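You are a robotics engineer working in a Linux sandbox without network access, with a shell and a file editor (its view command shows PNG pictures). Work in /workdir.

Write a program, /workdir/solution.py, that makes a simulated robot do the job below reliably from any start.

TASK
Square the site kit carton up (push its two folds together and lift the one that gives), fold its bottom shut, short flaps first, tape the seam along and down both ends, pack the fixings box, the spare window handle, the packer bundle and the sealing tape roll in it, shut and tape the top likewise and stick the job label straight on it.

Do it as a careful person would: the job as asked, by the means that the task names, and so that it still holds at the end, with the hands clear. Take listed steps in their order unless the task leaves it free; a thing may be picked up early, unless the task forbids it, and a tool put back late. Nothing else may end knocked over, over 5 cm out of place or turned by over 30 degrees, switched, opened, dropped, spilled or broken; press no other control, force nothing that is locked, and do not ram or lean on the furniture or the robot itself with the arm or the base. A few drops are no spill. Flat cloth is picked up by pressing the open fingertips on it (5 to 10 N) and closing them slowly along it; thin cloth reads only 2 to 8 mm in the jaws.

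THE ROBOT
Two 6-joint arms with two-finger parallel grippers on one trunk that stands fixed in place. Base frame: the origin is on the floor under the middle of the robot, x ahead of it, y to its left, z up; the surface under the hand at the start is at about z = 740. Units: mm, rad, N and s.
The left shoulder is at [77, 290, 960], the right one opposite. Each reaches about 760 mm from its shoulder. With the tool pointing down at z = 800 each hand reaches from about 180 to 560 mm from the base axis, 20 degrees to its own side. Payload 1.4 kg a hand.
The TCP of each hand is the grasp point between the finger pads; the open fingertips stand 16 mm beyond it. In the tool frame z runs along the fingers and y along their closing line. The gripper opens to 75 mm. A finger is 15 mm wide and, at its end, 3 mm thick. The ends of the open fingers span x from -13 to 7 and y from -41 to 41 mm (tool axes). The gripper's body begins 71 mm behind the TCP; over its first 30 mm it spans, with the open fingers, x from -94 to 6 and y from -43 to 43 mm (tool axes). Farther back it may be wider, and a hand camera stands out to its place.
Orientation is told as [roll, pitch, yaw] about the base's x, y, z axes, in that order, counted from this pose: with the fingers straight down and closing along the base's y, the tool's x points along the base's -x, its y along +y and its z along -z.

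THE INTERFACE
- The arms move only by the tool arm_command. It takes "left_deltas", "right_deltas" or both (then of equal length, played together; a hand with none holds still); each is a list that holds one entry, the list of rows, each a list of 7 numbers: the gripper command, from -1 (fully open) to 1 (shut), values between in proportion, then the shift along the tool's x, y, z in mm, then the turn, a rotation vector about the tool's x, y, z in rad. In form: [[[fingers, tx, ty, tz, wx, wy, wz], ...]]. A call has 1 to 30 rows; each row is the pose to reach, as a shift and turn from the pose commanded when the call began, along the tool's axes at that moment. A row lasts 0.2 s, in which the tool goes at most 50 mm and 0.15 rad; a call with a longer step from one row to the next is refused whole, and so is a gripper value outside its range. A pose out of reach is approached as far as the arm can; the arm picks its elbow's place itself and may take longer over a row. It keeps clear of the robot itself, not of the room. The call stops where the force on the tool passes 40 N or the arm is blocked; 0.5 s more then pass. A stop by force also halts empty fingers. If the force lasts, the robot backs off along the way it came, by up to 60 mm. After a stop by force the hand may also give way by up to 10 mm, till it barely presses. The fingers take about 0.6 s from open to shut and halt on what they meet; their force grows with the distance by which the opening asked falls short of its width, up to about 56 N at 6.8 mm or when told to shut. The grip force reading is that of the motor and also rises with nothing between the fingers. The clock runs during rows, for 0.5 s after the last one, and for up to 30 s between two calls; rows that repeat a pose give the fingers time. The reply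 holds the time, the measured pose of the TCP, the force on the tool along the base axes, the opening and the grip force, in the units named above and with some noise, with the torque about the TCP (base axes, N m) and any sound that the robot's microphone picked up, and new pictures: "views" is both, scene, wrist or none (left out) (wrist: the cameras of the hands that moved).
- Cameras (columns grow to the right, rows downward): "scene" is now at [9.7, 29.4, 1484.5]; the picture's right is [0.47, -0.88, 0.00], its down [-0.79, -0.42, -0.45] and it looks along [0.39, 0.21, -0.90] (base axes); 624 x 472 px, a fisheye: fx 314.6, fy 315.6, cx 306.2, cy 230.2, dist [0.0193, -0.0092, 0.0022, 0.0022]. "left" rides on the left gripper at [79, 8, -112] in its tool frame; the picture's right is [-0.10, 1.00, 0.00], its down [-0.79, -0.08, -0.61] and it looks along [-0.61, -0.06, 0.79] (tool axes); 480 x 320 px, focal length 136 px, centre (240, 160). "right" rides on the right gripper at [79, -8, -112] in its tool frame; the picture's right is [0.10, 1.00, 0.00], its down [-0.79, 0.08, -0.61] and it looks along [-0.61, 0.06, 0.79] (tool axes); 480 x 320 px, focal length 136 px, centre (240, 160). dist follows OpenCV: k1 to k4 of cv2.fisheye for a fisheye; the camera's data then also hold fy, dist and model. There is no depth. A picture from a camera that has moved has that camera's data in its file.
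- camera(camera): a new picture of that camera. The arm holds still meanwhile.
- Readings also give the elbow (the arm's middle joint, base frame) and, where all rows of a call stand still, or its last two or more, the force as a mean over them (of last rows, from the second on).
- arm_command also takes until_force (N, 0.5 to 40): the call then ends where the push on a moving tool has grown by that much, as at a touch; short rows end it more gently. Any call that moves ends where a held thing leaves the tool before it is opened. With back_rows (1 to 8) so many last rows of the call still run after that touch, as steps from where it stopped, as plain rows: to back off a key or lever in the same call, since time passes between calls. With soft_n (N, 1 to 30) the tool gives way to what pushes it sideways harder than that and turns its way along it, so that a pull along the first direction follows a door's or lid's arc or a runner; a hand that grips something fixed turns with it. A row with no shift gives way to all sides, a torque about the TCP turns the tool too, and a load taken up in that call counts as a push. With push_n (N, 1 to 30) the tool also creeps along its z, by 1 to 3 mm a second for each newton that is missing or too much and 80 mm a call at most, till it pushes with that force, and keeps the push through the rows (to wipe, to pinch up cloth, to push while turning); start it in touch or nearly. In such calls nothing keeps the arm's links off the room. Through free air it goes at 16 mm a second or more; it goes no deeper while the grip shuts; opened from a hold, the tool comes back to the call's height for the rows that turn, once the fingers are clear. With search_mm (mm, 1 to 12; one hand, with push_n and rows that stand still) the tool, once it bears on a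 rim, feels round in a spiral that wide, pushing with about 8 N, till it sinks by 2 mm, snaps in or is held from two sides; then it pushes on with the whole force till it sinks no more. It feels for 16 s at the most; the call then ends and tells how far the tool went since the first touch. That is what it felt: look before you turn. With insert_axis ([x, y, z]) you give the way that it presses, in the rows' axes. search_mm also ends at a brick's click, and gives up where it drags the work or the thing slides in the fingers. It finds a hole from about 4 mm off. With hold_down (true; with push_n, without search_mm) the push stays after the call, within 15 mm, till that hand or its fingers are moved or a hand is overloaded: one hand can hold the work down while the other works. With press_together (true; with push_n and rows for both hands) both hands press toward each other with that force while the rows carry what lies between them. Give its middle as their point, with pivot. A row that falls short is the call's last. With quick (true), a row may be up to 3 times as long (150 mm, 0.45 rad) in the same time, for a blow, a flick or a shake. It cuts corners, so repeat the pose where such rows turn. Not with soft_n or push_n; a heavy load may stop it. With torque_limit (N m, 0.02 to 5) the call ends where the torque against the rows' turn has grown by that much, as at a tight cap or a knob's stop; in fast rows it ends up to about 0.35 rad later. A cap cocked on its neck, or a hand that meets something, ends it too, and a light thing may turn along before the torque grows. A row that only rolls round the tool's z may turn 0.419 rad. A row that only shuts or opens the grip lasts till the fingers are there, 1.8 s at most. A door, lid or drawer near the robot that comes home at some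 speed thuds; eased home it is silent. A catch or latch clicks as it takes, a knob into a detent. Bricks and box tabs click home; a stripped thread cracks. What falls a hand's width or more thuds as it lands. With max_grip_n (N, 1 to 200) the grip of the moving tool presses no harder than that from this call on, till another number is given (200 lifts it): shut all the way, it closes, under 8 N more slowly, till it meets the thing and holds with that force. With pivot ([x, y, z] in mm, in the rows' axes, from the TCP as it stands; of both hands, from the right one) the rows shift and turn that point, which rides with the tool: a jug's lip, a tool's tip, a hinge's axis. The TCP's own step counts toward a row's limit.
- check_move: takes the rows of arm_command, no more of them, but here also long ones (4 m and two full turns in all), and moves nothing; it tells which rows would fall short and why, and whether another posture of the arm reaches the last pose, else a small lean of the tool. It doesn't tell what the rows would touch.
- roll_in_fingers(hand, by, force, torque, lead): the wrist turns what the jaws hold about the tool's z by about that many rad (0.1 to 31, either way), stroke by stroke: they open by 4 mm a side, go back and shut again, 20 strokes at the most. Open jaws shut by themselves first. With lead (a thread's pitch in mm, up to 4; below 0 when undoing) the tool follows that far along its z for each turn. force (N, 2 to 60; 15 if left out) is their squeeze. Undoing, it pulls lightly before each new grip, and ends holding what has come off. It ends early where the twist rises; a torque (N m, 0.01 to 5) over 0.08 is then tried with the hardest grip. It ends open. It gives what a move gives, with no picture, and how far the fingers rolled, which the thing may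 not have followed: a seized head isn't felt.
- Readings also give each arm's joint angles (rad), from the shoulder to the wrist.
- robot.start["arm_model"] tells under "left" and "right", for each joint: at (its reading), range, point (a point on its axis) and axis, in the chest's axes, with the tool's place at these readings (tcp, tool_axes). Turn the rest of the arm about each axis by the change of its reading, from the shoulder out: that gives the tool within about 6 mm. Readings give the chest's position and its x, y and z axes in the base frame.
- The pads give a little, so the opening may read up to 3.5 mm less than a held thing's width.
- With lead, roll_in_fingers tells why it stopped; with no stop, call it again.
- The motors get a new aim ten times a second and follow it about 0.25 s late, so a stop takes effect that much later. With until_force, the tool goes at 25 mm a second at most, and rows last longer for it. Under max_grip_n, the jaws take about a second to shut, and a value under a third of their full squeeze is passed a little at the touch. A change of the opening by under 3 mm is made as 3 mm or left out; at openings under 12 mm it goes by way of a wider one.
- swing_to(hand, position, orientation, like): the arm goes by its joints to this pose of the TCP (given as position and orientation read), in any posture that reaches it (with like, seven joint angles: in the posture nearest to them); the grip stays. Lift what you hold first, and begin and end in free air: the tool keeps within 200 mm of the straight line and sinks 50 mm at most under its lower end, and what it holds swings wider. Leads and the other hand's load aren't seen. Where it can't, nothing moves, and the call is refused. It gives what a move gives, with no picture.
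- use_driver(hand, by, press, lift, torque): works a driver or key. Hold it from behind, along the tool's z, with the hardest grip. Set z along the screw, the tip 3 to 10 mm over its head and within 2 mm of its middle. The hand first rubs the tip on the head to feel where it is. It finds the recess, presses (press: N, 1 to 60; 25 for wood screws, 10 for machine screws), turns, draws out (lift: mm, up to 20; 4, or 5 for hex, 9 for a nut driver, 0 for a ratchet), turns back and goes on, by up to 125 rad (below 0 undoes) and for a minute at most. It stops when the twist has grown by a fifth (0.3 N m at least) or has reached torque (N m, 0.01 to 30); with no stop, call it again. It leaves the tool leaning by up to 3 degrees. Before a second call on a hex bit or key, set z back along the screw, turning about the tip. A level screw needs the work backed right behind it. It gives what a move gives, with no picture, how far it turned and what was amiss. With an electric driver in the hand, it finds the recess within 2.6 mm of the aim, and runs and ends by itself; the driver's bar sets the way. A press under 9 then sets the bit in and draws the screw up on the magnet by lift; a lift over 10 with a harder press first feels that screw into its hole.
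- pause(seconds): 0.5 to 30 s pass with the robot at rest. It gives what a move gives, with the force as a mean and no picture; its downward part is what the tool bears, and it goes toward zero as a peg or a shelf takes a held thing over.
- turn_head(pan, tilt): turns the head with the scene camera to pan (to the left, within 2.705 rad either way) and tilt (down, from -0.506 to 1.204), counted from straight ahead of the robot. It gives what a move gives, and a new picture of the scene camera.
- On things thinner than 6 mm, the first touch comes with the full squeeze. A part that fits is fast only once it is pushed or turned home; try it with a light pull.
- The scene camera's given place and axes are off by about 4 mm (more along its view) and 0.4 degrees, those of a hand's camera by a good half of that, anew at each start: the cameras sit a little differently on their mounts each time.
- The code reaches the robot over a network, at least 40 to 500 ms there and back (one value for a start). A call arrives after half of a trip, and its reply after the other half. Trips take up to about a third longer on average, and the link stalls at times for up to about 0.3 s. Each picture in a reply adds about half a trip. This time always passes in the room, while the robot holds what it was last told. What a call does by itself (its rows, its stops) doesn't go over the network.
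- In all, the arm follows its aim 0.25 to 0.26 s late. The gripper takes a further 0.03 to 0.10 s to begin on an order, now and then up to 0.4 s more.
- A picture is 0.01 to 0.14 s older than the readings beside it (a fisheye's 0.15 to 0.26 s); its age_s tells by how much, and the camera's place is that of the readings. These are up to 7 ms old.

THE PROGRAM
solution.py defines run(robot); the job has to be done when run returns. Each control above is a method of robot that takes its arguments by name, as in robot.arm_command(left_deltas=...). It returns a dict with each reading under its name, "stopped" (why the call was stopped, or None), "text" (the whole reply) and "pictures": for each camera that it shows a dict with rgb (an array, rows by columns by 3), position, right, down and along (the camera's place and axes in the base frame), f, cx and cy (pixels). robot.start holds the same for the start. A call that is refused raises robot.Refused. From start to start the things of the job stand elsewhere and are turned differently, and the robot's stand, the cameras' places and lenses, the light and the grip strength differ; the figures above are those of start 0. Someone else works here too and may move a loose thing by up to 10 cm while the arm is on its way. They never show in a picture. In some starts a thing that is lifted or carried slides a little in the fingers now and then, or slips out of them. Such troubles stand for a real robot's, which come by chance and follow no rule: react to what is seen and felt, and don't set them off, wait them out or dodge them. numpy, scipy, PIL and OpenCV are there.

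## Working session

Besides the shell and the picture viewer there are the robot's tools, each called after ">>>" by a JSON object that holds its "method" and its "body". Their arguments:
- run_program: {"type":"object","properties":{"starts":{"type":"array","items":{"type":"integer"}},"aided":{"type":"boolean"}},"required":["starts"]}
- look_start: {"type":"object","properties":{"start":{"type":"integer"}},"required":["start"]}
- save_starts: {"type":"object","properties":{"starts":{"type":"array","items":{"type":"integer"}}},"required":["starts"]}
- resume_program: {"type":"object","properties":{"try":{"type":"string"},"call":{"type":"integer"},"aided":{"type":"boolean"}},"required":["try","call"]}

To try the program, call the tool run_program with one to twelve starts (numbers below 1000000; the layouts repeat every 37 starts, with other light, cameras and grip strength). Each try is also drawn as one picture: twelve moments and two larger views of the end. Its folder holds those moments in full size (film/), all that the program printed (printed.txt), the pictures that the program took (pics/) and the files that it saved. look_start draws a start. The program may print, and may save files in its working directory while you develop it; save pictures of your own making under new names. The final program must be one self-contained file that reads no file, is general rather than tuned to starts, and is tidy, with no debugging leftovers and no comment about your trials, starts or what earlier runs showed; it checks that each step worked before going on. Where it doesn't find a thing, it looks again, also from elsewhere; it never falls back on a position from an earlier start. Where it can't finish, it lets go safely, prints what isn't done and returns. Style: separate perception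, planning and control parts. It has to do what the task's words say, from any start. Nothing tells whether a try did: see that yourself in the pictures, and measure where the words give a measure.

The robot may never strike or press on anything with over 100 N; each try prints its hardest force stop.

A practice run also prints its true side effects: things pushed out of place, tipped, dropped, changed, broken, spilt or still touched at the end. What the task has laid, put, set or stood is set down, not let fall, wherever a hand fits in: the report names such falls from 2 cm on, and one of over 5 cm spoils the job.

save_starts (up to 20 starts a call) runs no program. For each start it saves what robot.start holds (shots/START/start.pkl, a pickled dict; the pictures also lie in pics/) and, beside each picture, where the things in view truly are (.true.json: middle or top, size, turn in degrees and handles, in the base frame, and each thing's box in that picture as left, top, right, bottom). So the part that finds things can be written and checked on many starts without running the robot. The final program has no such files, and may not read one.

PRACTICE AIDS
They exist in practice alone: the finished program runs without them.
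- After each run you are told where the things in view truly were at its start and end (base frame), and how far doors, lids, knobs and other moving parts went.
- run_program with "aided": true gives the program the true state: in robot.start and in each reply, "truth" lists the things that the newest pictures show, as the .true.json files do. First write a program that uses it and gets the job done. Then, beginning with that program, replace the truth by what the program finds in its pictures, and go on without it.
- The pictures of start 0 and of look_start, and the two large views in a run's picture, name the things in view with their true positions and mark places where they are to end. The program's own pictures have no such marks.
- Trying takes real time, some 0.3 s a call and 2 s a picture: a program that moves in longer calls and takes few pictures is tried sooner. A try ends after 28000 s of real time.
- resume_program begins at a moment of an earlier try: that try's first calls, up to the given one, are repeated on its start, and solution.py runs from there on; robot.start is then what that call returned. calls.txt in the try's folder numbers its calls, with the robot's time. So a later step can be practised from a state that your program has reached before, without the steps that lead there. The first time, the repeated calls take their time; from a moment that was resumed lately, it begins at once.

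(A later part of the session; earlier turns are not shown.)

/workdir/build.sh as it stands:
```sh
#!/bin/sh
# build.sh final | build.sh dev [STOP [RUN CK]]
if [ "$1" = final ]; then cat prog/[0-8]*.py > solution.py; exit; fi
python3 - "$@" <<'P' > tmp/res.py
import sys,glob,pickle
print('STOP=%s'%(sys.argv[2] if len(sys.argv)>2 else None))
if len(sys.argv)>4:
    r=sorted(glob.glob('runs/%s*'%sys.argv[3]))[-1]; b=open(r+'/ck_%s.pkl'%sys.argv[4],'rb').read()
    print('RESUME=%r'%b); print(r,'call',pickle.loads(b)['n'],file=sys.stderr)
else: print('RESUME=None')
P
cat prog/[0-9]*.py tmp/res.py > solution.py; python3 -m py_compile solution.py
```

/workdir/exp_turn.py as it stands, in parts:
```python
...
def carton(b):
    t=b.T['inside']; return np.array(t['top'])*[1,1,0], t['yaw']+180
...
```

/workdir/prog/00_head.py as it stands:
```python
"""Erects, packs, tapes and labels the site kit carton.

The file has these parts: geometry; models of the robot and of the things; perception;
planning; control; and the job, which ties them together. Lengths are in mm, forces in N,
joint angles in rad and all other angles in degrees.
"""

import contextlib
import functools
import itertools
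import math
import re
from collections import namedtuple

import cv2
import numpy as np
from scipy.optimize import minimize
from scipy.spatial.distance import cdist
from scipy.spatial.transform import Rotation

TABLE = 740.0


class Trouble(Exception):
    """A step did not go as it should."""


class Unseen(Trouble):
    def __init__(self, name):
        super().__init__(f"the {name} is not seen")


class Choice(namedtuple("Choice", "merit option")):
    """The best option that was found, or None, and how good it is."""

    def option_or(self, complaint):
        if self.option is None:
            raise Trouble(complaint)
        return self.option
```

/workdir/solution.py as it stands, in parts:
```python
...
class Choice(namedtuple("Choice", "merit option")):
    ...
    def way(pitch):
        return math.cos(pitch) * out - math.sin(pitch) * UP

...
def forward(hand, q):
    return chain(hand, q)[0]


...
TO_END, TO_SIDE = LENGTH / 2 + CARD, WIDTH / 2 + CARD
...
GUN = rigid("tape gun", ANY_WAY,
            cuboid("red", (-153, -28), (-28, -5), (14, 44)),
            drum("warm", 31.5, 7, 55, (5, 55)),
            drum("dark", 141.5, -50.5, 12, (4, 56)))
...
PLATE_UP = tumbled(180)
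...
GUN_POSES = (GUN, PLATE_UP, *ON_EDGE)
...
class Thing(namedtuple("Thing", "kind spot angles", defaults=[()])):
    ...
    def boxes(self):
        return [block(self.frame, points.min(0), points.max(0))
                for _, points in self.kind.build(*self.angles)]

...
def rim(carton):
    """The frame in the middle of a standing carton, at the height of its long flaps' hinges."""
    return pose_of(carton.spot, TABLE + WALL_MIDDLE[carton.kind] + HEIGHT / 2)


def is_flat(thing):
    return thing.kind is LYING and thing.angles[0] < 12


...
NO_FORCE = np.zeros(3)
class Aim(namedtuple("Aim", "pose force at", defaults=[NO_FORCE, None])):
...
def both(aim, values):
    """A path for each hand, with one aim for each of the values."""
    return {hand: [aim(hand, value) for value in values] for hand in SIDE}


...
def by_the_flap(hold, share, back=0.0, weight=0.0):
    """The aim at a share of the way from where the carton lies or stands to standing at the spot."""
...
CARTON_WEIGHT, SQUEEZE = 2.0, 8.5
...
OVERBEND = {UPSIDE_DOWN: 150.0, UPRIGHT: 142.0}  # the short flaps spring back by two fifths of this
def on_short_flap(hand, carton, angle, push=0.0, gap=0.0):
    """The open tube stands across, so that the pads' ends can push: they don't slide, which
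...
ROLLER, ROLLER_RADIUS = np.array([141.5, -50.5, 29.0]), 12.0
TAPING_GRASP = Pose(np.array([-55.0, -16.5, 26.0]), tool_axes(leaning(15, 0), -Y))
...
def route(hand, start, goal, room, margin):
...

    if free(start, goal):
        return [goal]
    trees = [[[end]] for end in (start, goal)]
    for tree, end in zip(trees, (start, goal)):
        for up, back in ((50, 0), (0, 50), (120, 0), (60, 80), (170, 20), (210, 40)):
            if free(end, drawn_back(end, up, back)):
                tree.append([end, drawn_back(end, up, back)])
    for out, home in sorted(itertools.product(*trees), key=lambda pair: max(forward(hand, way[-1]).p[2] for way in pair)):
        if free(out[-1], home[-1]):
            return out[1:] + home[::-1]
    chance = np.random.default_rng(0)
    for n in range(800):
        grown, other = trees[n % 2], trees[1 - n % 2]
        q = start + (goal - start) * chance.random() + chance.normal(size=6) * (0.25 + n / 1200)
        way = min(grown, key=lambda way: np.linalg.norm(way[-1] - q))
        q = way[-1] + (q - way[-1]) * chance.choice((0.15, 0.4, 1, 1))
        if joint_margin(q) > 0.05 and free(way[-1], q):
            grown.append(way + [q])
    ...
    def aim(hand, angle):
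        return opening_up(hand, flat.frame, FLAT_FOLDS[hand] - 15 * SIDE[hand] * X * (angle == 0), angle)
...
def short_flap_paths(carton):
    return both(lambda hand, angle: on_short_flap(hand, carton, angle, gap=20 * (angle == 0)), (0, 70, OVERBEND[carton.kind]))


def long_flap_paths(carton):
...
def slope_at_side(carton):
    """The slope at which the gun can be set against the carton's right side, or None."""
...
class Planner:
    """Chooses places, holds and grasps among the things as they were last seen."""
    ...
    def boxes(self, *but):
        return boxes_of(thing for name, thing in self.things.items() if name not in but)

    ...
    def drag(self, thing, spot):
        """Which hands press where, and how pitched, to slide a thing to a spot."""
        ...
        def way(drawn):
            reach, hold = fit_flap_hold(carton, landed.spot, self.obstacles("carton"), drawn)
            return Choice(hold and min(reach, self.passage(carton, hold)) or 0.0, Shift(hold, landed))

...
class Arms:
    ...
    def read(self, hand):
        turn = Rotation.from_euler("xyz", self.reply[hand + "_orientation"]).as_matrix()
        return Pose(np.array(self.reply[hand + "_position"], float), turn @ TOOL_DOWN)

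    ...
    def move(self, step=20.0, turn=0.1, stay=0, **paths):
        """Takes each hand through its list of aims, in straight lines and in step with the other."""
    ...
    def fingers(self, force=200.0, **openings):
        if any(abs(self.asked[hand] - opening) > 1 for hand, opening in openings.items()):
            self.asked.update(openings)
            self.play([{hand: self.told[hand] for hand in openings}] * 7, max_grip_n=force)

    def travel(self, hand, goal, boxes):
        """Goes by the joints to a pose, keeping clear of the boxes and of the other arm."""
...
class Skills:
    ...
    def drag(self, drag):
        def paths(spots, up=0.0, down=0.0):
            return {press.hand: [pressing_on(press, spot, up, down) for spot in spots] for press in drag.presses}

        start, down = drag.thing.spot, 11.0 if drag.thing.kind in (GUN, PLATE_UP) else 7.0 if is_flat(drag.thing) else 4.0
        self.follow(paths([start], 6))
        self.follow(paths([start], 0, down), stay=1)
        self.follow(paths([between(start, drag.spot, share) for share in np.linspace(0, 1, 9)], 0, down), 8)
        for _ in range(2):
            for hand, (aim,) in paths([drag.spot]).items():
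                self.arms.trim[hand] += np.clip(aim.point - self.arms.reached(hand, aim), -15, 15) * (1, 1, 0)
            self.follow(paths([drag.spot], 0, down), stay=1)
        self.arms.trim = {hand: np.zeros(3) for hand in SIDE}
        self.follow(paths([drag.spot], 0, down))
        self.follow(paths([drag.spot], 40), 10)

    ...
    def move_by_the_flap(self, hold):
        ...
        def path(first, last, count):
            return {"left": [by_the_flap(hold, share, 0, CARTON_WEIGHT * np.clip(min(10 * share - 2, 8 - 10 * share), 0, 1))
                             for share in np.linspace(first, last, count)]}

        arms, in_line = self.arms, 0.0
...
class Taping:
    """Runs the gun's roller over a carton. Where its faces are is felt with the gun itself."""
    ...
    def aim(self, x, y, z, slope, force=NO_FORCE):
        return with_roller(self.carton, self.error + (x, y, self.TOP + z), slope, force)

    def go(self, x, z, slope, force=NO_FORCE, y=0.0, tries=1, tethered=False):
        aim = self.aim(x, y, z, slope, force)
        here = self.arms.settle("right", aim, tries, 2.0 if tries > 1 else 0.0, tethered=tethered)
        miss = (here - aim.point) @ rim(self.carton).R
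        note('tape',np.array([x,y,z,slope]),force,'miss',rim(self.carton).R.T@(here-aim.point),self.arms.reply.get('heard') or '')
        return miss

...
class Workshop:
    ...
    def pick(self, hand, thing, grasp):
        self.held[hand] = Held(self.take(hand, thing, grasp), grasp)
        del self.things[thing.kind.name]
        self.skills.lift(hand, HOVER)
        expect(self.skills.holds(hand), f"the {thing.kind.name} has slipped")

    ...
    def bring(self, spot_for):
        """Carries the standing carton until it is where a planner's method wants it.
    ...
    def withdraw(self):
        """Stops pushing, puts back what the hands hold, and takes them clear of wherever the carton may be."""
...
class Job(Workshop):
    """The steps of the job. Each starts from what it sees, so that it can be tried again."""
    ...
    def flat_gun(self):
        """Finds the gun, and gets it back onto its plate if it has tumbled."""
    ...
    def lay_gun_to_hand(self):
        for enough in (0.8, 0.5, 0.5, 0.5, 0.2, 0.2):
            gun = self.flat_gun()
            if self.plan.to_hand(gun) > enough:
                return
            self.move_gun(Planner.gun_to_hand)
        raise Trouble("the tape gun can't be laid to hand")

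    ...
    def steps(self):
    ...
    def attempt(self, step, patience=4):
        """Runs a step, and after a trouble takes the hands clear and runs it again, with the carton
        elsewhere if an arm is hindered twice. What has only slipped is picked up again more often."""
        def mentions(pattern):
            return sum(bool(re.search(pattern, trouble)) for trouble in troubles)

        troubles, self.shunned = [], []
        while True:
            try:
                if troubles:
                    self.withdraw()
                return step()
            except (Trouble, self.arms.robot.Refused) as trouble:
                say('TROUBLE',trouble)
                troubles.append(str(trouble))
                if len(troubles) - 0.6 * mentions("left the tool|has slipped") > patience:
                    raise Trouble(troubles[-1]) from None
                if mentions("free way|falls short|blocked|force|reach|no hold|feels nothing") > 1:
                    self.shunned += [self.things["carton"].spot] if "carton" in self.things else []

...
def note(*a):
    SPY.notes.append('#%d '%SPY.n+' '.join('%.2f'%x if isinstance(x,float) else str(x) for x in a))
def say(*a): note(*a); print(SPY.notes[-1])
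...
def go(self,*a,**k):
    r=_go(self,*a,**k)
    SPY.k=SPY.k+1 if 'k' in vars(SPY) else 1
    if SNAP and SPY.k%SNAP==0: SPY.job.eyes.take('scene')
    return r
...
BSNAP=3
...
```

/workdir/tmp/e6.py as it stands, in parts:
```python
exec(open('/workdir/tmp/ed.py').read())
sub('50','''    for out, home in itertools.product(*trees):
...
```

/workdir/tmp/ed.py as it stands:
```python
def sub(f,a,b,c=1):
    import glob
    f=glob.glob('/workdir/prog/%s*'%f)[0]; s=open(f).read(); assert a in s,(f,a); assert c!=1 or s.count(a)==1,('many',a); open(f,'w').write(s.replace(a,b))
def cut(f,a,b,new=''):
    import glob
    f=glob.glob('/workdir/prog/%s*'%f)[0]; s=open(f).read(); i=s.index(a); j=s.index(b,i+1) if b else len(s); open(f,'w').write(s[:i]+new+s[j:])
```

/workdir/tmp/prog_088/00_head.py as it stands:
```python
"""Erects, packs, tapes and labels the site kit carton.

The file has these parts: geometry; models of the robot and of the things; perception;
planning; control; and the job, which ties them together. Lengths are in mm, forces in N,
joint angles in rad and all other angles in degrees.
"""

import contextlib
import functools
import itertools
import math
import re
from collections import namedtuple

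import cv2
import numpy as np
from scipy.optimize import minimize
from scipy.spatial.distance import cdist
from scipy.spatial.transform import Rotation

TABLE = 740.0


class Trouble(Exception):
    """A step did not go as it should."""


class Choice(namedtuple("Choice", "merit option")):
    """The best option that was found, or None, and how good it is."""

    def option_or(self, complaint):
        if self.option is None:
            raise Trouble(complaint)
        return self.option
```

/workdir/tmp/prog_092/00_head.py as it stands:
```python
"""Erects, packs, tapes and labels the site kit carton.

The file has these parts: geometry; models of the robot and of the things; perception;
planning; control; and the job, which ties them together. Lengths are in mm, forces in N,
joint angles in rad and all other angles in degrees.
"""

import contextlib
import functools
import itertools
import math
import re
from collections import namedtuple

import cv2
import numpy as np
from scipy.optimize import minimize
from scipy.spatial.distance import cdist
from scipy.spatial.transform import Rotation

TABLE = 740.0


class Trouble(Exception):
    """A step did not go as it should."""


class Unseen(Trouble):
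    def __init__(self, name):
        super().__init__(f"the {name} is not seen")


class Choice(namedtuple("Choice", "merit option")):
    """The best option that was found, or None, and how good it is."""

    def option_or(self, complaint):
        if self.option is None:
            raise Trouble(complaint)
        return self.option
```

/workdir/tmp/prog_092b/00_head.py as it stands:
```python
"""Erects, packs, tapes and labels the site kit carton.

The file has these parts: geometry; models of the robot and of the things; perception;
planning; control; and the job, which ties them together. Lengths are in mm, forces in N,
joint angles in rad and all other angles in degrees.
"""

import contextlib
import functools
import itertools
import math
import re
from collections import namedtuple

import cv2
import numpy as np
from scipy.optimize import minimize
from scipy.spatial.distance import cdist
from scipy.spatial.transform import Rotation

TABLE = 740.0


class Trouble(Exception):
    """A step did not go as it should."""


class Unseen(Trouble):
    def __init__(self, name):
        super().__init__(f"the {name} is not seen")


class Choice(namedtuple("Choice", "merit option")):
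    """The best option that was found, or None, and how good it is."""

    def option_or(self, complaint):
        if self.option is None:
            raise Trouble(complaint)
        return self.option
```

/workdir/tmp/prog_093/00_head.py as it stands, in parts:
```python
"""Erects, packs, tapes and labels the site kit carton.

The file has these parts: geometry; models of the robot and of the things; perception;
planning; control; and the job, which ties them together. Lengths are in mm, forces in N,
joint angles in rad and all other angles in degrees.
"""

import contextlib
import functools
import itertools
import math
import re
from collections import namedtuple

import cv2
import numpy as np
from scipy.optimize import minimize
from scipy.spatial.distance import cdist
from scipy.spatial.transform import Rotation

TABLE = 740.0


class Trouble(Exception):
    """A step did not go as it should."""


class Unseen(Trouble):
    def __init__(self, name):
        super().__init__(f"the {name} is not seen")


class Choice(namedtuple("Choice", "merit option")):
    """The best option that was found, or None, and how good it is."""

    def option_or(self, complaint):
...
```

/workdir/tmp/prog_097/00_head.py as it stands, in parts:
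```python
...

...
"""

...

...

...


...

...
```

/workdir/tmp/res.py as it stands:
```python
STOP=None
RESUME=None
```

```bash
cd /workdir; sed -n 208,400p prog/65_skills.py; cat prog/60_control.py
```

```text
            self.follow(both(lambda hand, share: swinging(hand, hold, share, SQUEEZE),
                             np.linspace(first, last, 7)), 8, 2 * (last > 0.5))
        self.follow({hand: [swinging(hand, hold, 1), beside(hand, hold, True)] for hand in SIDE})

    def bend_flaps(self, on_flap, carton, angles, seconds):
        """Takes a pair of flaps through some angles, each hand pushing square on its flap and as
        hard as that needs, and keeps them so while the creases set. Tells whether they went all the way."""
        def reached(hand, angle):
            tip = self.arms.reached(hand, on_flap(hand, carton, angle))
            return min(angle + np.arange(-30, 16),
                       key=lambda tried: np.linalg.norm(on_flap(hand, carton, tried).point - tip))

        pushes, bent, back = dict.fromkeys(SIDE, 2.5), dict.fromkeys(SIDE, angles[0]), []
        for angle in angles:
            for _ in range(6):
                self.follow({hand: [on_flap(hand, carton, angle)._replace(
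                    force=on_flap(hand, carton, min(bent[hand], angle), pushes[hand]).force)] for hand in SIDE}, 4, 1)
                for hand in SIDE:
                    bent[hand] = reached(hand, angle)
                    pushes[hand] = np.clip(pushes[hand] + np.clip((angle - bent[hand]) / 7, -1.5, 1.5), 1.5, 10)
                note('bend',angle,np.array(list(pushes.values())),np.array([angle-bent[h] for h in SIDE]))
                if angle - min(bent.values()) < 6:
                    break
            back.insert(0, angle - 10)
            astray = self.miss(both(lambda hand, angle: on_flap(hand, carton, angle), [angle])) > 24
            if astray:
                break
        else:
            self.arms.wait(seconds)
        self.follow(both(lambda hand, angle: on_flap(hand, carton, angle, gap=18),
                         [angle for angle in back if angle > 0.25 * back[0]] or [0]), 8)
        return not astray

    def hold_shut(self, carton, hold):
        """Gives by how much the fingertips end above or below the shut flaps."""
        self.follow({"left": [hold(carton, 20, 4), hold(carton, 0, 18)]}, stay=1)
        return abs(self.arms.reached("left", hold(carton))[2] - hold(carton).point[2])

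    def peel_label(self, pinch, frame):
        """Jaws that meet more than the label have caught the feeder's lip, and take it shorter."""
        arms, hand = self.arms, pinch.hand
        arms.settle(hand, pinching(pinch, frame, *LABEL_PEEL[0], back=35), 3)
        for back in (0, 7, 14):
            arms.fingers(**{hand: 32.0})
            arms.settle(hand, pinching(pinch, frame, *LABEL_PEEL[0], back=back), 3)
            arms.fingers(**{hand: 0.0})
            note('label pinch',arms.opening(hand))
            if arms.opening(hand) < 1.5:
                return self.follow({hand: [pinching(pinch, frame, *way, back=back) for way in LABEL_PEEL]}, 4)
        raise Trouble("the jaws catch the label's feeder")

    def press_label(self, hand, carton, label, x):
        """From above and in one spot, because wiping would drag the carton."""
        self.follow({hand: [on_label(hand, carton, label, x, 22)]}, 10, 1)
        self.follow({hand: [on_label(hand, carton, label, x, 0, 6)]}, stay=2)

    def let_label_go(self, pinch, target):
        self.arms.fingers(**{pinch.hand: 8.0})
        self.follow({pinch.hand: [pinching(pinch, target, *LABEL_LAY[-1], back=55)]}, 3)


class Taping:
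    """Runs the gun's roller over a carton. Where its faces are is felt with the gun itself."""

    END, TOP = TO_END + ROLLER_RADIUS, CARD + ROLLER_RADIUS  # where the roller's middle runs
    PRESS = 7.0
    YIELD = 1.25  # how far the roller reads to be past a wall, in mm for each newton of the push

    def __init__(self, arms, carton):
        self.arms, self.carton = arms, carton
        self.error, self.sunk = np.zeros(3), 0.0

    def aim(self, x, y, z, slope, force=NO_FORCE):
        return with_roller(self.carton, self.error + (x, y, self.TOP + z), slope, force)

    def go(self, x, z, slope, force=NO_FORCE, y=0.0, tries=1, tethered=False):
        aim = self.aim(x, y, z, slope, force)
        here = self.arms.settle("right", aim, tries, 2.0 if tries > 1 else 0.0, tethered=tethered)
        miss = (here - aim.point) @ rim(self.carton).R
        note('tape',np.array([x,y,z,slope]),force,'miss',rim(self.carton).R.T@(here-aim.point),self.arms.reply.get('heard') or '')
        return miss

    def feel(self, x, z, slope, way, y=0.0, gap=20.0):
        """Finds the face that the roller should meet at a place, coming along a way."""
        start, R = np.array([x, y, z]) - gap * way, rim(self.carton).R
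        self.go(start[0], start[2], slope, y=start[1], tries=3)
        met = self.arms.feel("right", self.aim(*start, slope), R @ way, gap + 25)
        error = (met - self.aim(x, y, z, slope).point) @ R @ way
        note('felt',way,error)
        self.error += error * way

    def lean(self, x, z, slope, way, forces):
        for force in forces:
            self.go(x, z, slope, force * way)

    def find_carton(self, boxes):
        slope, side = slope_at_side(self.carton), -TO_SIDE - ROLLER[2]
        self.arms.travel("right", (self.aim(80, side - 30, 20, slope) if slope else self.aim(85, 0, 45, 85)).pose, boxes)
        if slope:
            self.feel(80, -40, slope, Y, side, 25)
            self.error -= 2 * Y
            self.go(80, -40, slope, y=side - 20)
            self.go(80, 30, slope, y=side - 20)
        self.feel(85, 0, 85, -UP)
        self.go(85, 15, 85)
        self.go(self.END + 25, 15, 85)
        self.feel(self.END, -60, 88, -X, gap=25)

    def up_the_far_end(self):
        for press in (self.PRESS, self.PRESS + 2):
            self.arms.heard = ""
            self.lean(self.END, -60, 88, -X, (2, 4.5, press))
            for z in (-50, -40, -32, -25, -20):
                miss = self.go(self.END, z, 88, -press * X)
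            self.error[0] += miss[0] + self.YIELD * press
            self.go(self.END, -20, 88, -3 * X)
            if "rip" in self.arms.heard:
                return
            self.go(self.END, -20, 88)
            self.go(self.END + 12, -60, 88, tries=2)
        raise Trouble("the tape does not take hold")

    def over_the_far_edge(self):
        """The roller has to bear close to the edge, and starts again farther in if it runs off."""
        def bears(x, press):
            ahead, _, up = self.go(x, 0, 85, press * np.array([-0.06, 0, -1]))
            return x + ahead < self.END - 13 and up > -8

        self.go(self.END + 4, 4, 86, tethered=True)
        for x in self.END - np.array([22, 27, 33]):
            self.go(x, 4, 85, tries=4, tethered=True)
            if all(bears(x, press) for press in (2, 4, 5.5, self.PRESS)):
                return self.along_the_seam((36, 50))
            self.arms.trim["right"] = np.zeros(3)
            self.go(self.END + 6, 0, 85, tethered=True)
            self.go(self.END + 6, 14, 85, tethered=True)
        raise Trouble("the roller runs off the carton's edge")

    def along_the_seam(self, distances=(70, 95, 120, 145, 170, 195, 209, 218, 225)):
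        """Gives how far the roller has dropped over the near edge, if it got there early."""
        sunk = []
        for x in self.END - np.array(distances):
            sunk.append(self.go(x, 0, seam_slope(x), -self.PRESS * UP)[2])
            if x < 50 - self.END and sunk[-1] < sunk[-2] - 10:
                self.sunk = sunk[-2]
                return sunk[-2] - sunk[-1]
        self.sunk = sunk[-1]
        return 0.0

    def down_the_near_end(self, dropped):
        slope, first = seam_slope(-self.END), -np.clip(dropped, 20, 40)
        self.error[2] += self.sunk
        if not dropped:
            self.lean(self.END - 225, 0, slope, -UP, (3, 0))
            self.go(-self.END - 11, 2, slope)
        self.feel(-self.END, first, slope, X)
        self.lean(-self.END, first - 1, slope, X, (1.5, 3, 5, self.PRESS))
        for z in np.linspace(first, -60, 5)[1:]:
            self.go(-self.END, z, slope, self.PRESS * X)

    def cut(self):
        """Tilts the blade into the tape."""
        self.arms.heard = ""
        for slope in range(48, 74, 5):
            self.go(-self.END, -60, slope, 5 * X)
            if "snap" in self.arms.heard:
                break
        self.lean(-self.END, -60, slope, X, (2, 0))
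        self.go(-self.END - 30, -50, 50)
        with contextlib.suppress(Trouble):
            self.go(-self.END - 30, -50, 50, y=-70)
        return "snap" in self.arms.heard


# --------------------------------------------------------------------------------------
# Control
# --------------------------------------------------------------------------------------

Load = namedtuple("Load", "weight centre balls")  # what a hand carries, in its tool's axes
NOTHING = Load(0.0, np.zeros(3), np.zeros((0, 4)))
Shortfall = namedtuple("Shortfall", "row why mm rad")
MOST_LAG = 61.0


def expect(holds, complaint):
    if not holds:
        raise Trouble(complaint)


def paced(start, goal, step, turn):
    """Rows that take the hands from some poses to others, in steps and turns no longer than these."""
    count = math.ceil(max(max(np.linalg.norm(goal[hand].p - start[hand].p) / step,
                              np.linalg.norm(turn_between(start[hand].R, goal[hand].R)) / turn, 1)
                          for hand in goal))
    return [{hand: blend(start[hand], goal[hand], n / count) for hand in goal} for n in range(1, count + 1)]


def shortfalls(reply):
    found = {hand: re.search(r"row (\d+): ([^;]*); short by ([\d.]+) mm and ([\d.]+) rad", str(reply[key]))
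             for hand in SIDE for key in reply if f"{hand} hand out of reach" in key}
    return {hand: Shortfall(int(match[1]), match[2], float(match[3]), float(match[4]))
            for hand, match in found.items() if match}


def stopped_at(start, goal, short):
    """Where a hand is left on its way from one row to the next."""
    whole = np.linalg.norm(goal.p - start.p) + 200 * np.linalg.norm(turn_between(start.R, goal.R))
    return blend(goal, start, min(1.0, (short.mm + 200 * short.rad) / max(whole, 1.0)))


class Arms:
    """Moves the hands to true poses, making up for their errors and for their softness."""

    def __init__(self, robot):
        self.robot = robot
        self.reply = robot.start
        self.calibration = {hand: Calibration.of(np.zeros(15)) for hand in SIDE}
        self.told = {hand: self.read(hand) for hand in SIDE}
        self.asked = {hand: min(self.opening(hand), WIDE_OPEN) for hand in SIDE}
        self.load = dict.fromkeys(SIDE, NOTHING)
        self.trim = {hand: np.zeros(3) for hand in SIDE}
        self.unsure = set(SIDE)  # hands whose commanded pose is not known exactly
        self.heard = ""

    def read(self, hand):
        turn = Rotation.from_euler("xyz", self.reply[hand + "_orientation"]).as_matrix()
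        return Pose(np.array(self.reply[hand + "_position"], float), turn @ TOOL_DOWN)

    def opening(self, hand):
        return float(self.reply[hand + "_opening"])

    def squeeze(self, hand):
        return float(self.reply[hand + "_gripper_force"])

    def joints(self, hand):
        return inverse(hand, self.read(hand))

    def pose(self, hand):
        return self.calibration[hand].tool(hand, self.joints(hand))

    def tip(self, hand):
        return point(self.pose(hand), *FINGERTIP)

    def on_tool(self, hand):
        return np.vstack([self.load[hand].balls, hand_balls(max(self.opening(hand), 0.0))])

    def balls(self, hand):
        return arm_balls(hand, inverse(hand, self.pose(hand)), self.on_tool(hand))

    def sag(self, hand, pose):
        weight, centre, _ = self.load[hand]
        return give(hand, inverse(hand, pose), point(pose, *centre)) @ (weight * UP)

    def bend(self, hand):
        """How far each joint is from where it is told to be, beyond its sag, in dead bands."""
        return (inverse(hand, self.told[hand]) - self.joints(hand) - self.sag(hand, self.pose(hand))) * 1000 / FRICTION

    def order(self, hand, aim):
        """The pose to command for an aim. If it lay too far off, the arm would count as blocked."""
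        q = self.calibration[hand].readings(hand, Pose(aim.pose.p + self.trim[hand], aim.pose.R))
        bend = give(hand, inverse(hand, aim.pose), aim.point) @ aim.force
        lag = np.linalg.norm(forward(hand, q + bend).p - forward(hand, q).p)
        bend *= min(1.0, (45 + 4.2 * np.linalg.norm(aim.force)) / max(lag, 1.0))
        return forward(hand, within_limits(q + self.sag(hand, aim.pose) + bend))

    def row(self, hand, pose):
        p, R = self.told[hand]
        return [1 - 2 * self.asked[hand] / WIDE_OPEN, *(R.T @ (pose.p - p)).tolist(),
                *turn_between(R, pose.R).tolist()]

    def play(self, rows, **options):
        """A row that falls short ends its call. If that is by little, the rest are played on."""
        while rows:
            rows = [dict(self.told), *(row for last, goal in zip([self.told, *rows], rows)
                                       for row in paced(last, goal, 48.0, 0.145))]
            self.reply = self.robot.arm_command(**options, **{
                hand + "_deltas": [[self.row(hand, row[hand]) for row in rows[1:31]]] for hand in rows[1]})
            self.heard += " " + str(self.reply.get("heard") or "")
            if self.reply["stopped"]:
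                self.told, self.unsure = {hand: self.read(hand) for hand in SIDE}, set(SIDE)
                raise Trouble(self.reply["stopped"])
            shorts = shortfalls(self.reply)
            last = min((short.row for short in shorts.values()), default=len(rows[1:31]))
            self.told.update(rows[last])
            for hand, short in shorts.items():
                note('short',hand,short)
                self.told[hand] = stopped_at(rows[last - 1][hand], rows[last][hand], short)
                self.unsure.add(hand)
            for hand, short in shorts.items():
                expect(short.mm < 20 and short.rad < 0.1, f"the {hand} hand falls short ({short.why})")
            rows = rows[last + 1:]

    def move(self, step=20.0, turn=0.1, stay=0, **paths):
        """Takes each hand through its list of aims, in straight lines and in step with the other."""
        last, rows = self.told, []
        for k in range(max(len(path) for path in paths.values())):
            goal = {hand: self.order(hand, path[min(k, len(path) - 1)]) for hand, path in paths.items()}
            rows += [{hand: reachable(hand, pose) for hand, pose in row.items()}
                     for row in paced(last, goal, step, turn)]
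            last = goal
        self.play(rows + rows[-1:] * stay)

    def reached(self, hand, aim):
        """Where the point of the tool is that the aim is about."""
        return point(self.pose(hand), *aim.pose.R.T @ (aim.point - aim.pose.p))

    def strain_toward(self, hand, aim):
        """Goes to an aim, but upward only while the hand keeps up, or it would count as blocked."""
        goal = self.order(hand, aim)
        for row in paced(self.told, {hand: goal}, 5.0, 0.05):
            spare = max(self.told[hand].p[2], self.read(hand).p[2] + MOST_LAG) - row[hand].p[2]
            self.play([{hand: reachable(hand, raised(row[hand], min(spare, 0.0)))}])
        self.trim[hand][2] += self.told[hand].p[2] - goal.p[2]

    def settle(self, hand, aim, tries=4, tolerance=1.5, against=None, step=6.0, tethered=False):
        """Goes to an aim and trims out what friction leaves, but not along the way it pushes."""
        against = unit(aim.force) if aim.force.any() else against
        for _ in range(tries):
            if tethered:
                self.strain_toward(hand, aim)
            else:
                self.move(step, 0.05, 1, **{hand: [aim]})
            miss = aim.point - self.reached(hand, aim)
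            if against is not None:
                miss -= (miss @ against) * against
            if np.linalg.norm(miss) < tolerance:
                break
            self.trim[hand] = np.clip(self.trim[hand] + np.clip(0.6 * miss, -6, 6), -25, 25)
        return self.reached(hand, aim)

    def feel(self, hand, aim, way, far, step=4.0):
        """Steps from an aim along a way until the tool, once under way, no longer follows.
        Gives where that is."""
        last, gains = self.reached(hand, aim), []
        for distance in np.arange(8, far + 20, step):
            here = self.settle(hand, aim.shifted(distance * way), 1, 0.0, way)
            gains.append((here - last) @ way / step)
            if max(gains[-2:]) < 0.3 and max(gains) > 0.6:
                return here
            last = here
        raise Trouble(f"the {hand} hand feels nothing where it should")

    def wait(self, seconds):
        self.reply = self.robot.pause(seconds=seconds)

    def relax(self):
        """Stops pushing, unless a stop has seen to that."""
        self.trim = {hand: np.zeros(3) for hand in SIDE}
        if not self.reply["stopped"]:
            with contextlib.suppress(Trouble):
                self.move(8.0, **{hand: [Aim(self.pose(hand))] for hand in SIDE})

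    def back_off(self, hand):
        """Draws a hand back along its fingers and a little up, as far as it can go."""
        p, R = self.pose(hand)
        with contextlib.suppress(Trouble):
            self.move(8.0, **{hand: [Aim(Pose(p + up * UP - back * R[:, 2], R)) for up, back in ((15, 5), (20, 45))]})

    def fingers(self, force=200.0, **openings):
        if any(abs(self.asked[hand] - opening) > 1 for hand, opening in openings.items()):
            self.asked.update(openings)
            self.play([{hand: self.told[hand] for hand in openings}] * 7, max_grip_n=force)

    def travel(self, hand, goal, boxes):
        """Goes by the joints to a pose, keeping clear of the boxes and of the other arm."""
        room = functools.partial(leeways, hand, on_tool=self.on_tool(hand), boxes=boxes,
                                 other_arm=self.balls(OTHER[hand]), load=self.load[hand])
        self.trim[hand] = np.zeros(3)
        if hand in self.unsure or np.abs(self.bend(hand)).max() > 3.5:
            note('resync',hand,self.bend(hand))
            with contextlib.suppress(self.robot.Refused):
                self.swing(hand, self.pose(hand))
        here = within_limits(inverse(hand, self.pose(hand)))
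        ways = (route(hand, here, within_limits(inverse(hand, goal)), room, margin) for margin in (30.0, 18.0, 10.0))
        way = next(filter(None, ways), None)
        expect(way, f"the {hand} hand finds no free way")
        path = []
        for q in way:
            count = int(np.abs(q - here).max() / 0.11) + 2
            shares = [*np.linspace(0, 1, count + 1)[1:-1], 1 - 0.4 / count, 1]
            path += [Aim(forward(hand, here + (q - here) * share)) for share in shares]
            here = q
        self.move(25.0 if self.load[hand].weight else 45.0, 0.14, 1, **{hand: path})

    def swing(self, hand, goal):
        """Lets the robot find the way, which also makes the commanded pose known exactly."""
        pose = self.order(hand, Aim(goal))
        self.reply = self.robot.swing_to(
            hand=hand, position=pose.p.tolist(), like=np.insert(inverse(hand, pose), 2, 0.0).tolist(),
            orientation=Rotation.from_matrix(pose.R @ TOOL_DOWN).as_euler("xyz").tolist())
        self.told[hand] = pose
        self.unsure.discard(hand)

    def at_rest(self, hand):
        return np.linalg.norm(self.pose(hand).p - resting(hand).p) < 40

    def rest(self, boxes, hands=tuple(SIDE)):
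        for hand in hands:
            if not self.at_rest(hand):
                self.travel(hand, resting(hand), boxes)


class Eyes:
    """Takes pictures, with the cameras' places set right."""

    AHEAD = -0.12

    def __init__(self, robot, arms):
        self.robot, self.arms = robot, arms
        self.tints, self.pan, self.head_error, self.bench = {}, None, BASE, None

    def take(self, name):
        data = self.robot.camera(camera=name)["pictures"][name]
        camera = Camera.of(data)
        balls = np.vstack([self.arms.balls(hand) for hand in SIDE])
        given = camera.pose
        if name in SIDE:
            camera.pose = compose(compose(self.arms.pose(name), seen_from(self.arms.read(name), given)),
                                  self.arms.calibration[name].mount)
        away = np.linalg.norm(balls[:, :3] - camera.pose.p, axis=1) > balls[:, 3] + 60
        picture = Picture(data["rgb"], camera, balls[away], self.tints.get(name), self.bench)
        self.tints[name] = picture.tint
        return picture, given

    def wrist(self, hand):
        return self.take(hand)[0]

    def sighting(self, hand):
        picture, given = self.take(hand)
        return picture, self.arms.joints(hand), seen_from(self.arms.read(hand), given)

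    def head(self, pan=AHEAD):
        if pan != self.pan:
            self.robot.turn_head(pan=pan, tilt=1.05)
            self.pan = pan
        picture, given = self.take("scene")
        picture.camera = picture.camera.at(compose(given, self.head_error))
        return picture

    def find_bench(self):
        """Finds the bench, and by it the head camera's error."""
        self.head_error, self.bench = BASE, None
        for pan in (self.AHEAD, -0.5, 0.3):
            picture = self.head(pan)
            given = picture.camera.pose
            bench, fit = fit_bench(picture)
            if fits(fit):
                self.head_error, self.bench = seen_from(given, picture.camera.pose), bench
                return bench
        raise Trouble("the bench is not seen")
```

```bash
cd /workdir; cat > tmp/e1.py <<'EOF'
exec(open('/workdir/tmp/ed.py').read())
sub('70','''                say('TROUBLE',trouble)
''','''                print(f"Trouble: {trouble}.")
                note('TROUBLE',trouble)
''')
sub('65','''        miss = (here - aim.point) @ rim(self.carton).R
        note('tape',np.array([x,y,z,slope]),force,'miss',rim(self.carton).R.T@(here-aim.point),self.arms.reply.get('heard') or '')
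        return miss
''','''        note('tape',np.array([x,y,z,slope]),force,'miss',rim(self.carton).R.T@(here-aim.point),self.arms.reply.get('heard') or '')
        return (here - aim.point) @ rim(self.carton).R
''')
sub('65','''    def go(self, x, z, slope, force=NO_FORCE, y=0.0, tries=1, tethered=False):
''','''    def go(self, x, z, slope, force=NO_FORCE, y=0.0, tries=1, tethered=False):
        """Gives by how much the roller misses its place, in the carton's axes."""
''')
sub('65','''        self.arms.travel("right", (self.aim(80, side - 30, 20, slope) if slope else self.aim(85, 0, 45, 85)).pose, boxes)
''','''        first = self.aim(80, side - 30, 20, slope) if slope else self.aim(85, 0, 45, 85)
        self.arms.travel("right", first.pose, boxes)
''')
sub('65','''        start, down = drag.thing.spot, 11.0 if drag.thing.kind in (GUN, PLATE_UP) else 7.0 if is_flat(drag.thing) else 4.0
''','''        start = drag.thing.spot
        down = 11.0 if drag.thing.kind in (GUN, PLATE_UP) else 7.0 if is_flat(drag.thing) else 4.0
''')
sub('65','''            return {"left": [by_the_flap(hold, share, 0, CARTON_WEIGHT * np.clip(min(10 * share - 2, 8 - 10 * share), 0, 1))
                             for share in np.linspace(first, last, count)]}
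''','''            shares = np.linspace(first, last, count)
            weights = np.interp(shares, (0.2, 0.3, 0.7, 0.8), (0, CARTON_WEIGHT, CARTON_WEIGHT, 0))
            return {"left": [by_the_flap(hold, share, 0, weight) for share, weight in zip(shares, weights)]}
''')
sub('50','''    for out, home in sorted(itertools.product(*trees), key=lambda pair: max(forward(hand, way[-1]).p[2] for way in pair)):
''','''    for out, home in sorted(itertools.product(*trees),
                            key=lambda pair: max(forward(hand, way[-1]).p[2] for way in pair)):
''')
sub('50','''    return both(lambda hand, angle: on_short_flap(hand, carton, angle, gap=20 * (angle == 0)), (0, 70, OVERBEND[carton.kind]))
''','''    return both(lambda hand, angle: on_short_flap(hand, carton, angle, gap=20 * (angle == 0)),
                (0, 70, OVERBEND[carton.kind]))
''')
EOF
python3 tmp/e1.py
sed -i 's#then cat prog/\[0-8\]\*.py > solution.py; exit; fi#then cat prog/[0-8]*.py | grep -v "^ *note(" > solution.py; python3 -m py_compile solution.py; exit; fi#' build.sh; ./build.sh final; grep -c "note(\|say(" solution.py; wc solution.py
cat > tmp/unused.py <<'EOF'
import ast,re,collections
s=open('/workdir/solution.py').read(); t=ast.parse(s)
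use=collections.Counter()
for n in ast.walk(t):
    if isinstance(n,ast.Name) and isinstance(n.ctx,ast.Load): use[n.id]+=1
    if isinstance(n,ast.Attribute) and isinstance(n.ctx,ast.Load): use[n.attr]+=1
defs=collections.Counter()
for n in t.body:
    names=[]
    if isinstance(n,(ast.FunctionDef,ast.ClassDef)): names=[n.name]
    if isinstance(n,ast.Assign): names=[m.id for x in n.targets for m in ast.walk(x) if isinstance(m,ast.Name)]
    for x in names: defs[x]+=1
    if isinstance(n,ast.ClassDef): names+=[m.name for m in n.body if isinstance(m,ast.FunctionDef) and not m.name.startswith('__')]
    if isinstance(n,(ast.Import,ast.ImportFrom)): names=[a.asname or a.name for a in n.names]
    for x in names:
        if not use[x]: print('unused',x)
print('twice',[k for k,v in defs.items() if v>1])
for f in ast.walk(t):
    if isinstance(f,ast.FunctionDef):
        ld={m.id for m in ast.walk(f) if isinstance(m,ast.Name) and isinstance(m.ctx,ast.Load)}
        st={m.id for m in ast.walk(f) if isinstance(m,ast.Name) and isinstance(m.ctx,ast.Store)}|{a.arg for a in f.args.args}
        for x in st-ld-{'_','self','cls'}: print('local',f.name,x)
for m in set(n.attr for n in ast.walk(t) if isinstance(n,ast.Attribute) and isinstance(n.ctx,ast.Store)):
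    if not use[m]: print('attr',m)
import builtins
allst={m.id for m in ast.walk(t) if isinstance(m,ast.Name) and isinstance(m.ctx,ast.Store)}|{a.arg for a in ast.walk(t) if isinstance(a,ast.arg)}|{m.name for m in ast.walk(t) if isinstance(m,(ast.FunctionDef,ast.ClassDef,ast.ExceptHandler))}|{a.asname or a.name for a in ast.walk(t) if isinstance(a,ast.alias)}|set(dir(builtins))
print('undefined',{m.id for m in ast.walk(t) if isinstance(m,ast.Name)}-allst)
print('long',[i+1 for i,l in enumerate(s.split('\n')) if len(l)>120])
EOF
python3 tmp/unused.py
```

```text
0
  3277  17997 154761 solution.py
unused minimize
unused run
twice []
undefined set()
long []
```

```bash
cd /workdir; sed -i '/from scipy.optimize import minimize/d' prog/00_head.py; grep -n "minimize" tmp/h3.py prog/*; cat > tmp/exp_drop.py <<'EOF'
def dev_steps(job):
    rng=np.random.default_rng(int(job.arms.reply['right_position'][0]*10))
    def drop(n):
        A=job.arms; job.lay_gun_to_hand(); carton=job.bring(Planner.taping_spot)
        job.pick('right',job.things[GUN.name],TAPING_GRASP); T=Taping(A,carton)
        slope,side=slope_at_side(carton),-TO_SIDE-ROLLER[2]
        aims=[T.aim(80,side-30,20,slope or 80),T.aim(T.END+20,0,15,85),T.aim(60,side-60,0,slope or 70),T.aim(T.END+25,0,-40,88),T.aim(0,side-130,-30,50)]
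        k=int(rng.integers(len(aims))); A.travel('right',(aims[k] if k!=3 else aims[1]).pose,job.boxes())
        if k==3: A.move(right=[aims[3]])
        with contextlib.suppress(Trouble): A.fingers(right=34.)
        job.withdraw(); say('dropped',n,'aim',k)
    def recover():
        g=job.flat_gun(); say('flat',np.array(g.spot).round())
    s=job.steps()
    d=lambda n:[('drop',functools.partial(drop,n)),('recover',recover)]
    return s[:6]+d(0)+s[6:14]+d(1)+s[14:]
_mg=Job.move_gun
def mg(self,planned):
    g=self.things.get(GUN.name); say('move_gun',getattr(planned,'__name__','home'),g and (GUN_POSES.index(g.kind),np.array(g.spot).round().tolist()))
    return _mg(self,planned)
Job.move_gun=mg
SNAP=BSNAP=0
TRIES=4
EOF
./build.sh dev; cat tmp/exp_drop.py >> solution.py; python3 -m py_compile solution.py; rm -rf tmp/prog_101; cp -r prog tmp/prog_101; df -h /workdir | tail -1
```

```text
/dev/vda        252G   18G   64G  22% /
```

>>> {"method": "run_program", "body": {"starts": [629,632,637,640,641,644,647,651,656,658,660,662]}}

```text
start 629: the program ran to its end; ended at 2590 s after 1124 calls; force stops 0; side effects: none; picture: runs/101_start629/film.png
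truly, at the start (base frame, mm): site kit carton middle [486.0, -177.0, 742.0], turned -76.0 degrees; fixings box middle [465.0, 310.0, 756.0], turned -94.0 degrees; site kit carton inside top [445.0, -188.0, 818.0], turned -76.0 degrees; spare window handle middle [479.0, 86.0, 749.0], turned -72.0 degrees; packer bundle middle [347.0, 34.0, 752.0], turned -8.0 degrees; sealing tape roll middle [350.0, 180.0, 750.0], turned 130.0 degrees; job label middle [600.0, 109.0, 815.0], turned -117.0 degrees; site kit carton left bottom flap middle [397.0, -163.0, 748.0], turned to 0.0 degrees (shut 90.0, open 0.0); site kit carton front bottom flap middle [402.0, -198.0, 742.0], turned to 0.0 degrees (shut 90.0, open 0.0); site kit carton left wall middle [477.0, -143.0, 748.0], turned to 2.0 degrees (shut 90.0, open 0.0); site kit carton back bottom flap middle [439.0, -344.0, 751.0], turned to 0.0 degrees (shut 90.0, open 0.0); site kit carton left top flap middle [557.0, -123.0, 748.0], turned to 0.0 degrees (shut 90.0, open 0.0); site kit carton back wall middle [522.0, -323.0, 751.0], turned to 178.0 degrees (shut 90.0, open 0.0); site kit carton back top flap middle [606.0, -301.0, 751.0], turned to 0.0 degrees (shut 90.0, open 0.0)
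truly, at the end (base frame, mm): site kit carton middle [399.0, -104.0, 790.0], turned 156.0 degrees; fixings box middle [432.0, -66.0, 763.0], turned -23.0 degrees; sealing tape roll middle [448.0, -65.0, 789.0], turned 112.0 degrees; job label middle [444.0, -6.0, 840.0], turned -115.0 degrees
truly, parts that move: site kit carton left bottom flap turns from 90 (shut) to 0 (open) degrees: 0 at the start, 0 to 142.8 on the way, 89.7 at the end; site kit carton front bottom flap turns from 90 (shut) to 0 (open) degrees: 0 at the start, -2.4 to 90.3 on the way, 90 at the end; site kit carton left wall turns from 90 (shut) to 0 (open) degrees: 2 at the start, 2 to 131.9 on the way, 89.5 at the end; site kit carton back bottom flap turns from 90 (shut) to 0 (open) degrees: 0 at the start, -8.5 to 90.3 on the way, 90 at the end; site kit carton left top flap turns from 90 (shut) to 0 (open) degrees: 0 at the start, -2.5 to 144.2 on the way, 89.8 at the end; site kit carton back wall turns from 90 (shut) to 0 (open) degrees: 178 at the start, 48.1 to 178 on the way, 90.6 at the end; site kit carton back top flap turns from 90 (shut) to 0 (open) degrees: 0 at the start, -0.3 to 90 on the way, 90 at the end; site kit carton front top flap turns from 90 (shut) to 0 (open) degrees: 0 at the start, -1.7 to 90.3 on the way, 90.1 at the end
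Trouble: the sealing tape roll is not in the jaws.
#250 move_gun gun_to_hand (0, [515.0, -565.0, -7.0])
#295 dropped 0 aim 3
#296 flat [622. -47.  13.]
#299 move_gun gun_to_hand (0, [621.0, -47.0, 12.0])
#313 move_gun gun_to_hand (0, [670.0, -7.0, -138.0])
Trouble: stopped in row 4 (right hand): the arm was blocked (hand on something outside); the commanded pose is now the measured one.
#329 move_gun gun_to_hand (0, [613.0, -104.0, -141.0])
#342 move_gun gun_to_hand (0, [556.0, -211.0, -149.0])
#801 dropped 1 aim 1
#802 move_gun gun_righted (1, [652.0, -313.0, 124.0])
#816 move_gun gun_righted (1, [556.0, -345.0, 166.0])
#846 move_gun gun_righted (2, [417.0, -397.0, -182.0])
#860 flat [ 425. -354.  164.]
#863 move_gun gun_to_hand (0, [426.0, -354.0, 164.0])
#1100 move_gun home (0, [414.0, -598.0, 38.0])
#1124 ended after 22 put the tape gun back

start 632: the program ran to its end; ended at 1591 s after 568 calls; force stops 0; side effects: none; picture: runs/101_start632/film.png
truly, at the start (base frame, mm): fixings box middle [391.0, 160.0, 756.0], turned 27.0 degrees; site kit carton inside top [413.0, -33.0, 818.0], turned -91.0 degrees; spare window handle middle [500.0, 365.0, 749.0], turned 68.0 degrees; packer bundle middle [597.0, 163.0, 752.0], turned 154.0 degrees; sealing tape roll middle [398.0, 319.0, 750.0], turned -102.0 degrees; job label middle [707.0, 186.0, 815.0], turned -100.0 degrees; site kit carton front bottom flap middle [369.0, -33.0, 742.0], turned to 0.0 degrees (shut 90.0, open 0.0); site kit carton left bottom flap middle [373.0, 2.0, 748.0], turned to 0.0 degrees (shut 90.0, open 0.0); site kit carton back bottom flap middle [367.0, -183.0, 751.0], turned to 0.0 degrees (shut 90.0, open 0.0); site kit carton left wall middle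 [456.0, 1.0, 748.0], turned to 2.0 degrees (shut 90.0, open 0.0); site kit carton back wall middle [453.0, -184.0, 751.0], turned to 178.0 degrees (shut 90.0, open 0.0); site kit carton left top flap middle [538.0, 0.0, 748.0], turned to 0.0 degrees (shut 90.0, open 0.0); site kit carton back top flap middle [540.0, -185.0, 751.0], turned to 0.0 degrees (shut 90.0, open 0.0)
truly, at the end (base frame, mm): site kit carton middle [385.0, 31.0, 864.0], turned -11.0 degrees; fixings box middle [383.0, 405.0, 756.0], turned 8.0 degrees; spare window handle middle [500.0, 365.0, 749.0], turned 68.0 degrees; packer bundle middle [369.0, 250.0, 752.0], turned 174.0 degrees; sealing tape roll middle [398.0, 319.0, 750.0], turned -102.0 degrees; job label middle [707.0, 186.0, 815.0], turned -100.0 degrees
truly, parts that move: site kit carton front bottom flap turns from 90 (shut) to 0 (open) degrees: 0 at the start, -0.2 to 82.3 on the way, 47.4 at the end; site kit carton left bottom flap turns from 90 (shut) to 0 (open) degrees: 0 at the start, 0 to 147.5 on the way, 88.7 at the end; site kit carton back bottom flap turns from 90 (shut) to 0 (open) degrees: 0 at the start, -6.5 to 84.8 on the way, 49.1 at the end; site kit carton left wall turns from 90 (shut) to 0 (open) degrees: 2 at the start, 2 to 135 on the way, 87.4 at the end; site kit carton back wall turns from 90 (shut) to 0 (open) degrees: 178 at the start, 45 to 178 on the way, 92.6 at the end; site kit carton left top flap turns from 90 (shut) to 0 (open) degrees: 0 at the start, 0 to 0.3 on the way, 0.3 at the end; site kit carton back top flap turns from 90 (shut) to 0 (open) degrees: 0 at the start, 0 to 3.2 on the way, 1.6 at the end; site kit carton front top flap turns from 90 (shut) to 0 (open) degrees: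 0 at the start, -0.2 to 3.8 on the way, 0.2 at the end
Trouble: the fixings box has been moved.
Trouble: stopped in row 5 (right hand): the arm was blocked; the commanded pose is now the measured one.
#238 move_gun gun_to_hand (0, [500.0, -469.0, 4.0])
#281 dropped 0 aim 1
#286 move_gun gun_righted (1, [738.0, -254.0, -83.0])
#301 move_gun gun_righted (1, [758.0, -247.0, -86.0])
Trouble: stopped in row 18 (right hand): the arm was blocked (hand on something outside); the commanded pose is now the measured one.
#314 move_gun gun_righted None
#344 move_gun gun_righted None
Trouble: the tape gun is not seen.
#380 move_gun gun_righted None
#409 move_gun gun_righted None
Trouble: the tape gun is not seen.
#445 move_gun gun_righted None
#474 move_gun gun_righted None
Trouble: the tape gun is not seen.
#510 move_gun gun_righted None
#539 move_gun gun_righted None
Trouble: the tape gun is not seen.
#568 FAILED in 7 recover Trouble('the tape gun is not seen')
  File "solution.py", line 3282, in attempt

start 637: the program ran to its end; ended at 1880 s after 659 calls; force stops 0; side effects: none; picture: runs/101_start637/film.png
truly, at the start (base frame, mm): site kit carton middle [397.0, -279.0, 742.0], turned -66.0 degrees; fixings box middle [409.0, -76.0, 756.0], turned -4.0 degrees; site kit carton inside top [359.0, -296.0, 818.0], turned -66.0 degrees; spare window handle middle [449.0, 60.0, 749.0], turned 95.0 degrees; packer bundle middle [594.0, 82.0, 752.0], turned -109.0 degrees; sealing tape roll middle [363.0, 79.0, 750.0], turned -78.0 degrees; job label middle [550.0, -71.0, 815.0], turned -103.0 degrees; site kit carton left bottom flap middle [308.0, -280.0, 748.0], turned to 0.0 degrees (shut 90.0, open 0.0); site kit carton front bottom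 flap middle [318.0, -314.0, 742.0], turned to 0.0 degrees (shut 90.0, open 0.0); site kit carton left wall middle [383.0, -247.0, 748.0], turned to 2.0 degrees (shut 90.0, open 0.0); site kit carton left top flap middle [459.0, -214.0, 748.0], turned to 0.0 degrees (shut 90.0, open 0.0); site kit carton front top flap middle [477.0, -244.0, 742.0], turned to 0.0 degrees (shut 90.0, open 0.0); site kit carton back bottom flap middle [379.0, -451.0, 751.0], turned to 0.0 degrees (shut 90.0, open 0.0); site kit carton back wall middle [458.0, -416.0, 751.0], turned to 178.0 degrees (shut 90.0, open 0.0); site kit carton back top flap middle [537.0, -382.0, 751.0], turned to 0.0 degrees (shut 90.0, open 0.0); label feeder middle [575.0, -76.0, 777.0], turned -103.0 degrees
truly, at the end (base frame, mm): site kit carton middle [320.0, -232.0, 864.0], turned -19.0 degrees; fixings box middle [316.0, 285.0, 756.0], turned -2.0 degrees; site kit carton inside top [346.0, -160.0, 906.0], turned -19.0 degrees; spare window handle middle [338.0, 211.0, 749.0], turned -9.0 degrees; packer bundle middle [442.0, 303.0, 752.0], turned 180.0 degrees; sealing tape roll middle [456.0, 236.0, 750.0], turned -82.0 degrees; job label middle [550.0, -70.0, 815.0], turned -103.0 degrees; red tape gun middle [271.0, -267.0, 767.0], turned -26.0 degrees; site kit carton front bottom flap middle [330.0, -206.0, 938.0], turned to 46.9 degrees (shut 90.0, open 0.0)
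truly, parts that move: site kit carton left bottom flap turns from 90 (shut) to 0 (open) degrees: 0 at the start, 0 to 146.6 on the way, 88.7 at the end; site kit carton front bottom flap turns from 90 (shut) to 0 (open) degrees: 0 at the start, 0 to 81.2 on the way, 46.9 at the end; site kit carton left wall turns from 90 (shut) to 0 (open) degrees: 2 at the start, 2 to 133.6 on the way, 87.4 at the end; site kit carton left top flap turns from 90 (shut) to 0 (open) degrees: 0 at the start, 0 to 0 on the way, -0 at the end; site kit carton front top flap turns from 90 (shut) to 0 (open) degrees: 0 at the start, 0 to 5.3 on the way, 0.6 at the end; site kit carton back bottom flap turns from 90 (shut) to 0 (open) degrees: 0 at the start, -10 to 90.4 on the way, 52.7 at the end; site kit carton back wall turns from 90 (shut) to 0 (open) degrees: 178 at the start, 46.4 to 178 on the way, 92.6 at the end; site kit carton back top flap turns from 90 (shut) to 0 (open) degrees: 0 at the start, -0.4 to 3.8 on the way, 1.2 at the end
#286 move_gun gun_to_hand (0, [506.0, -682.0, 34.0])
#340 dropped 0 aim 4
#345 move_gun gun_righted None
#374 move_gun gun_righted None
Trouble: the tape gun is not seen.
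#410 move_gun gun_righted None
#438 move_gun gun_righted None
Trouble: the tape gun is not seen.
#474 move_gun gun_righted None
#502 move_gun gun_righted None
Trouble: the tape gun is not seen.
#538 move_gun gun_righted None
#566 move_gun gun_righted None
Trouble: the tape gun is not seen.
#602 move_gun gun_righted None
#630 move_gun gun_righted None
Trouble: the tape gun is not seen.
#659 FAILED in 7 recover Trouble('the tape gun is not seen')
  File "solution.py", line 3282, in attempt

start 640: the program ran to its end; ended at 1767 s after 637 calls; force stops 0; side effects: site gun on the floor; picture: runs/101_start640/film.png
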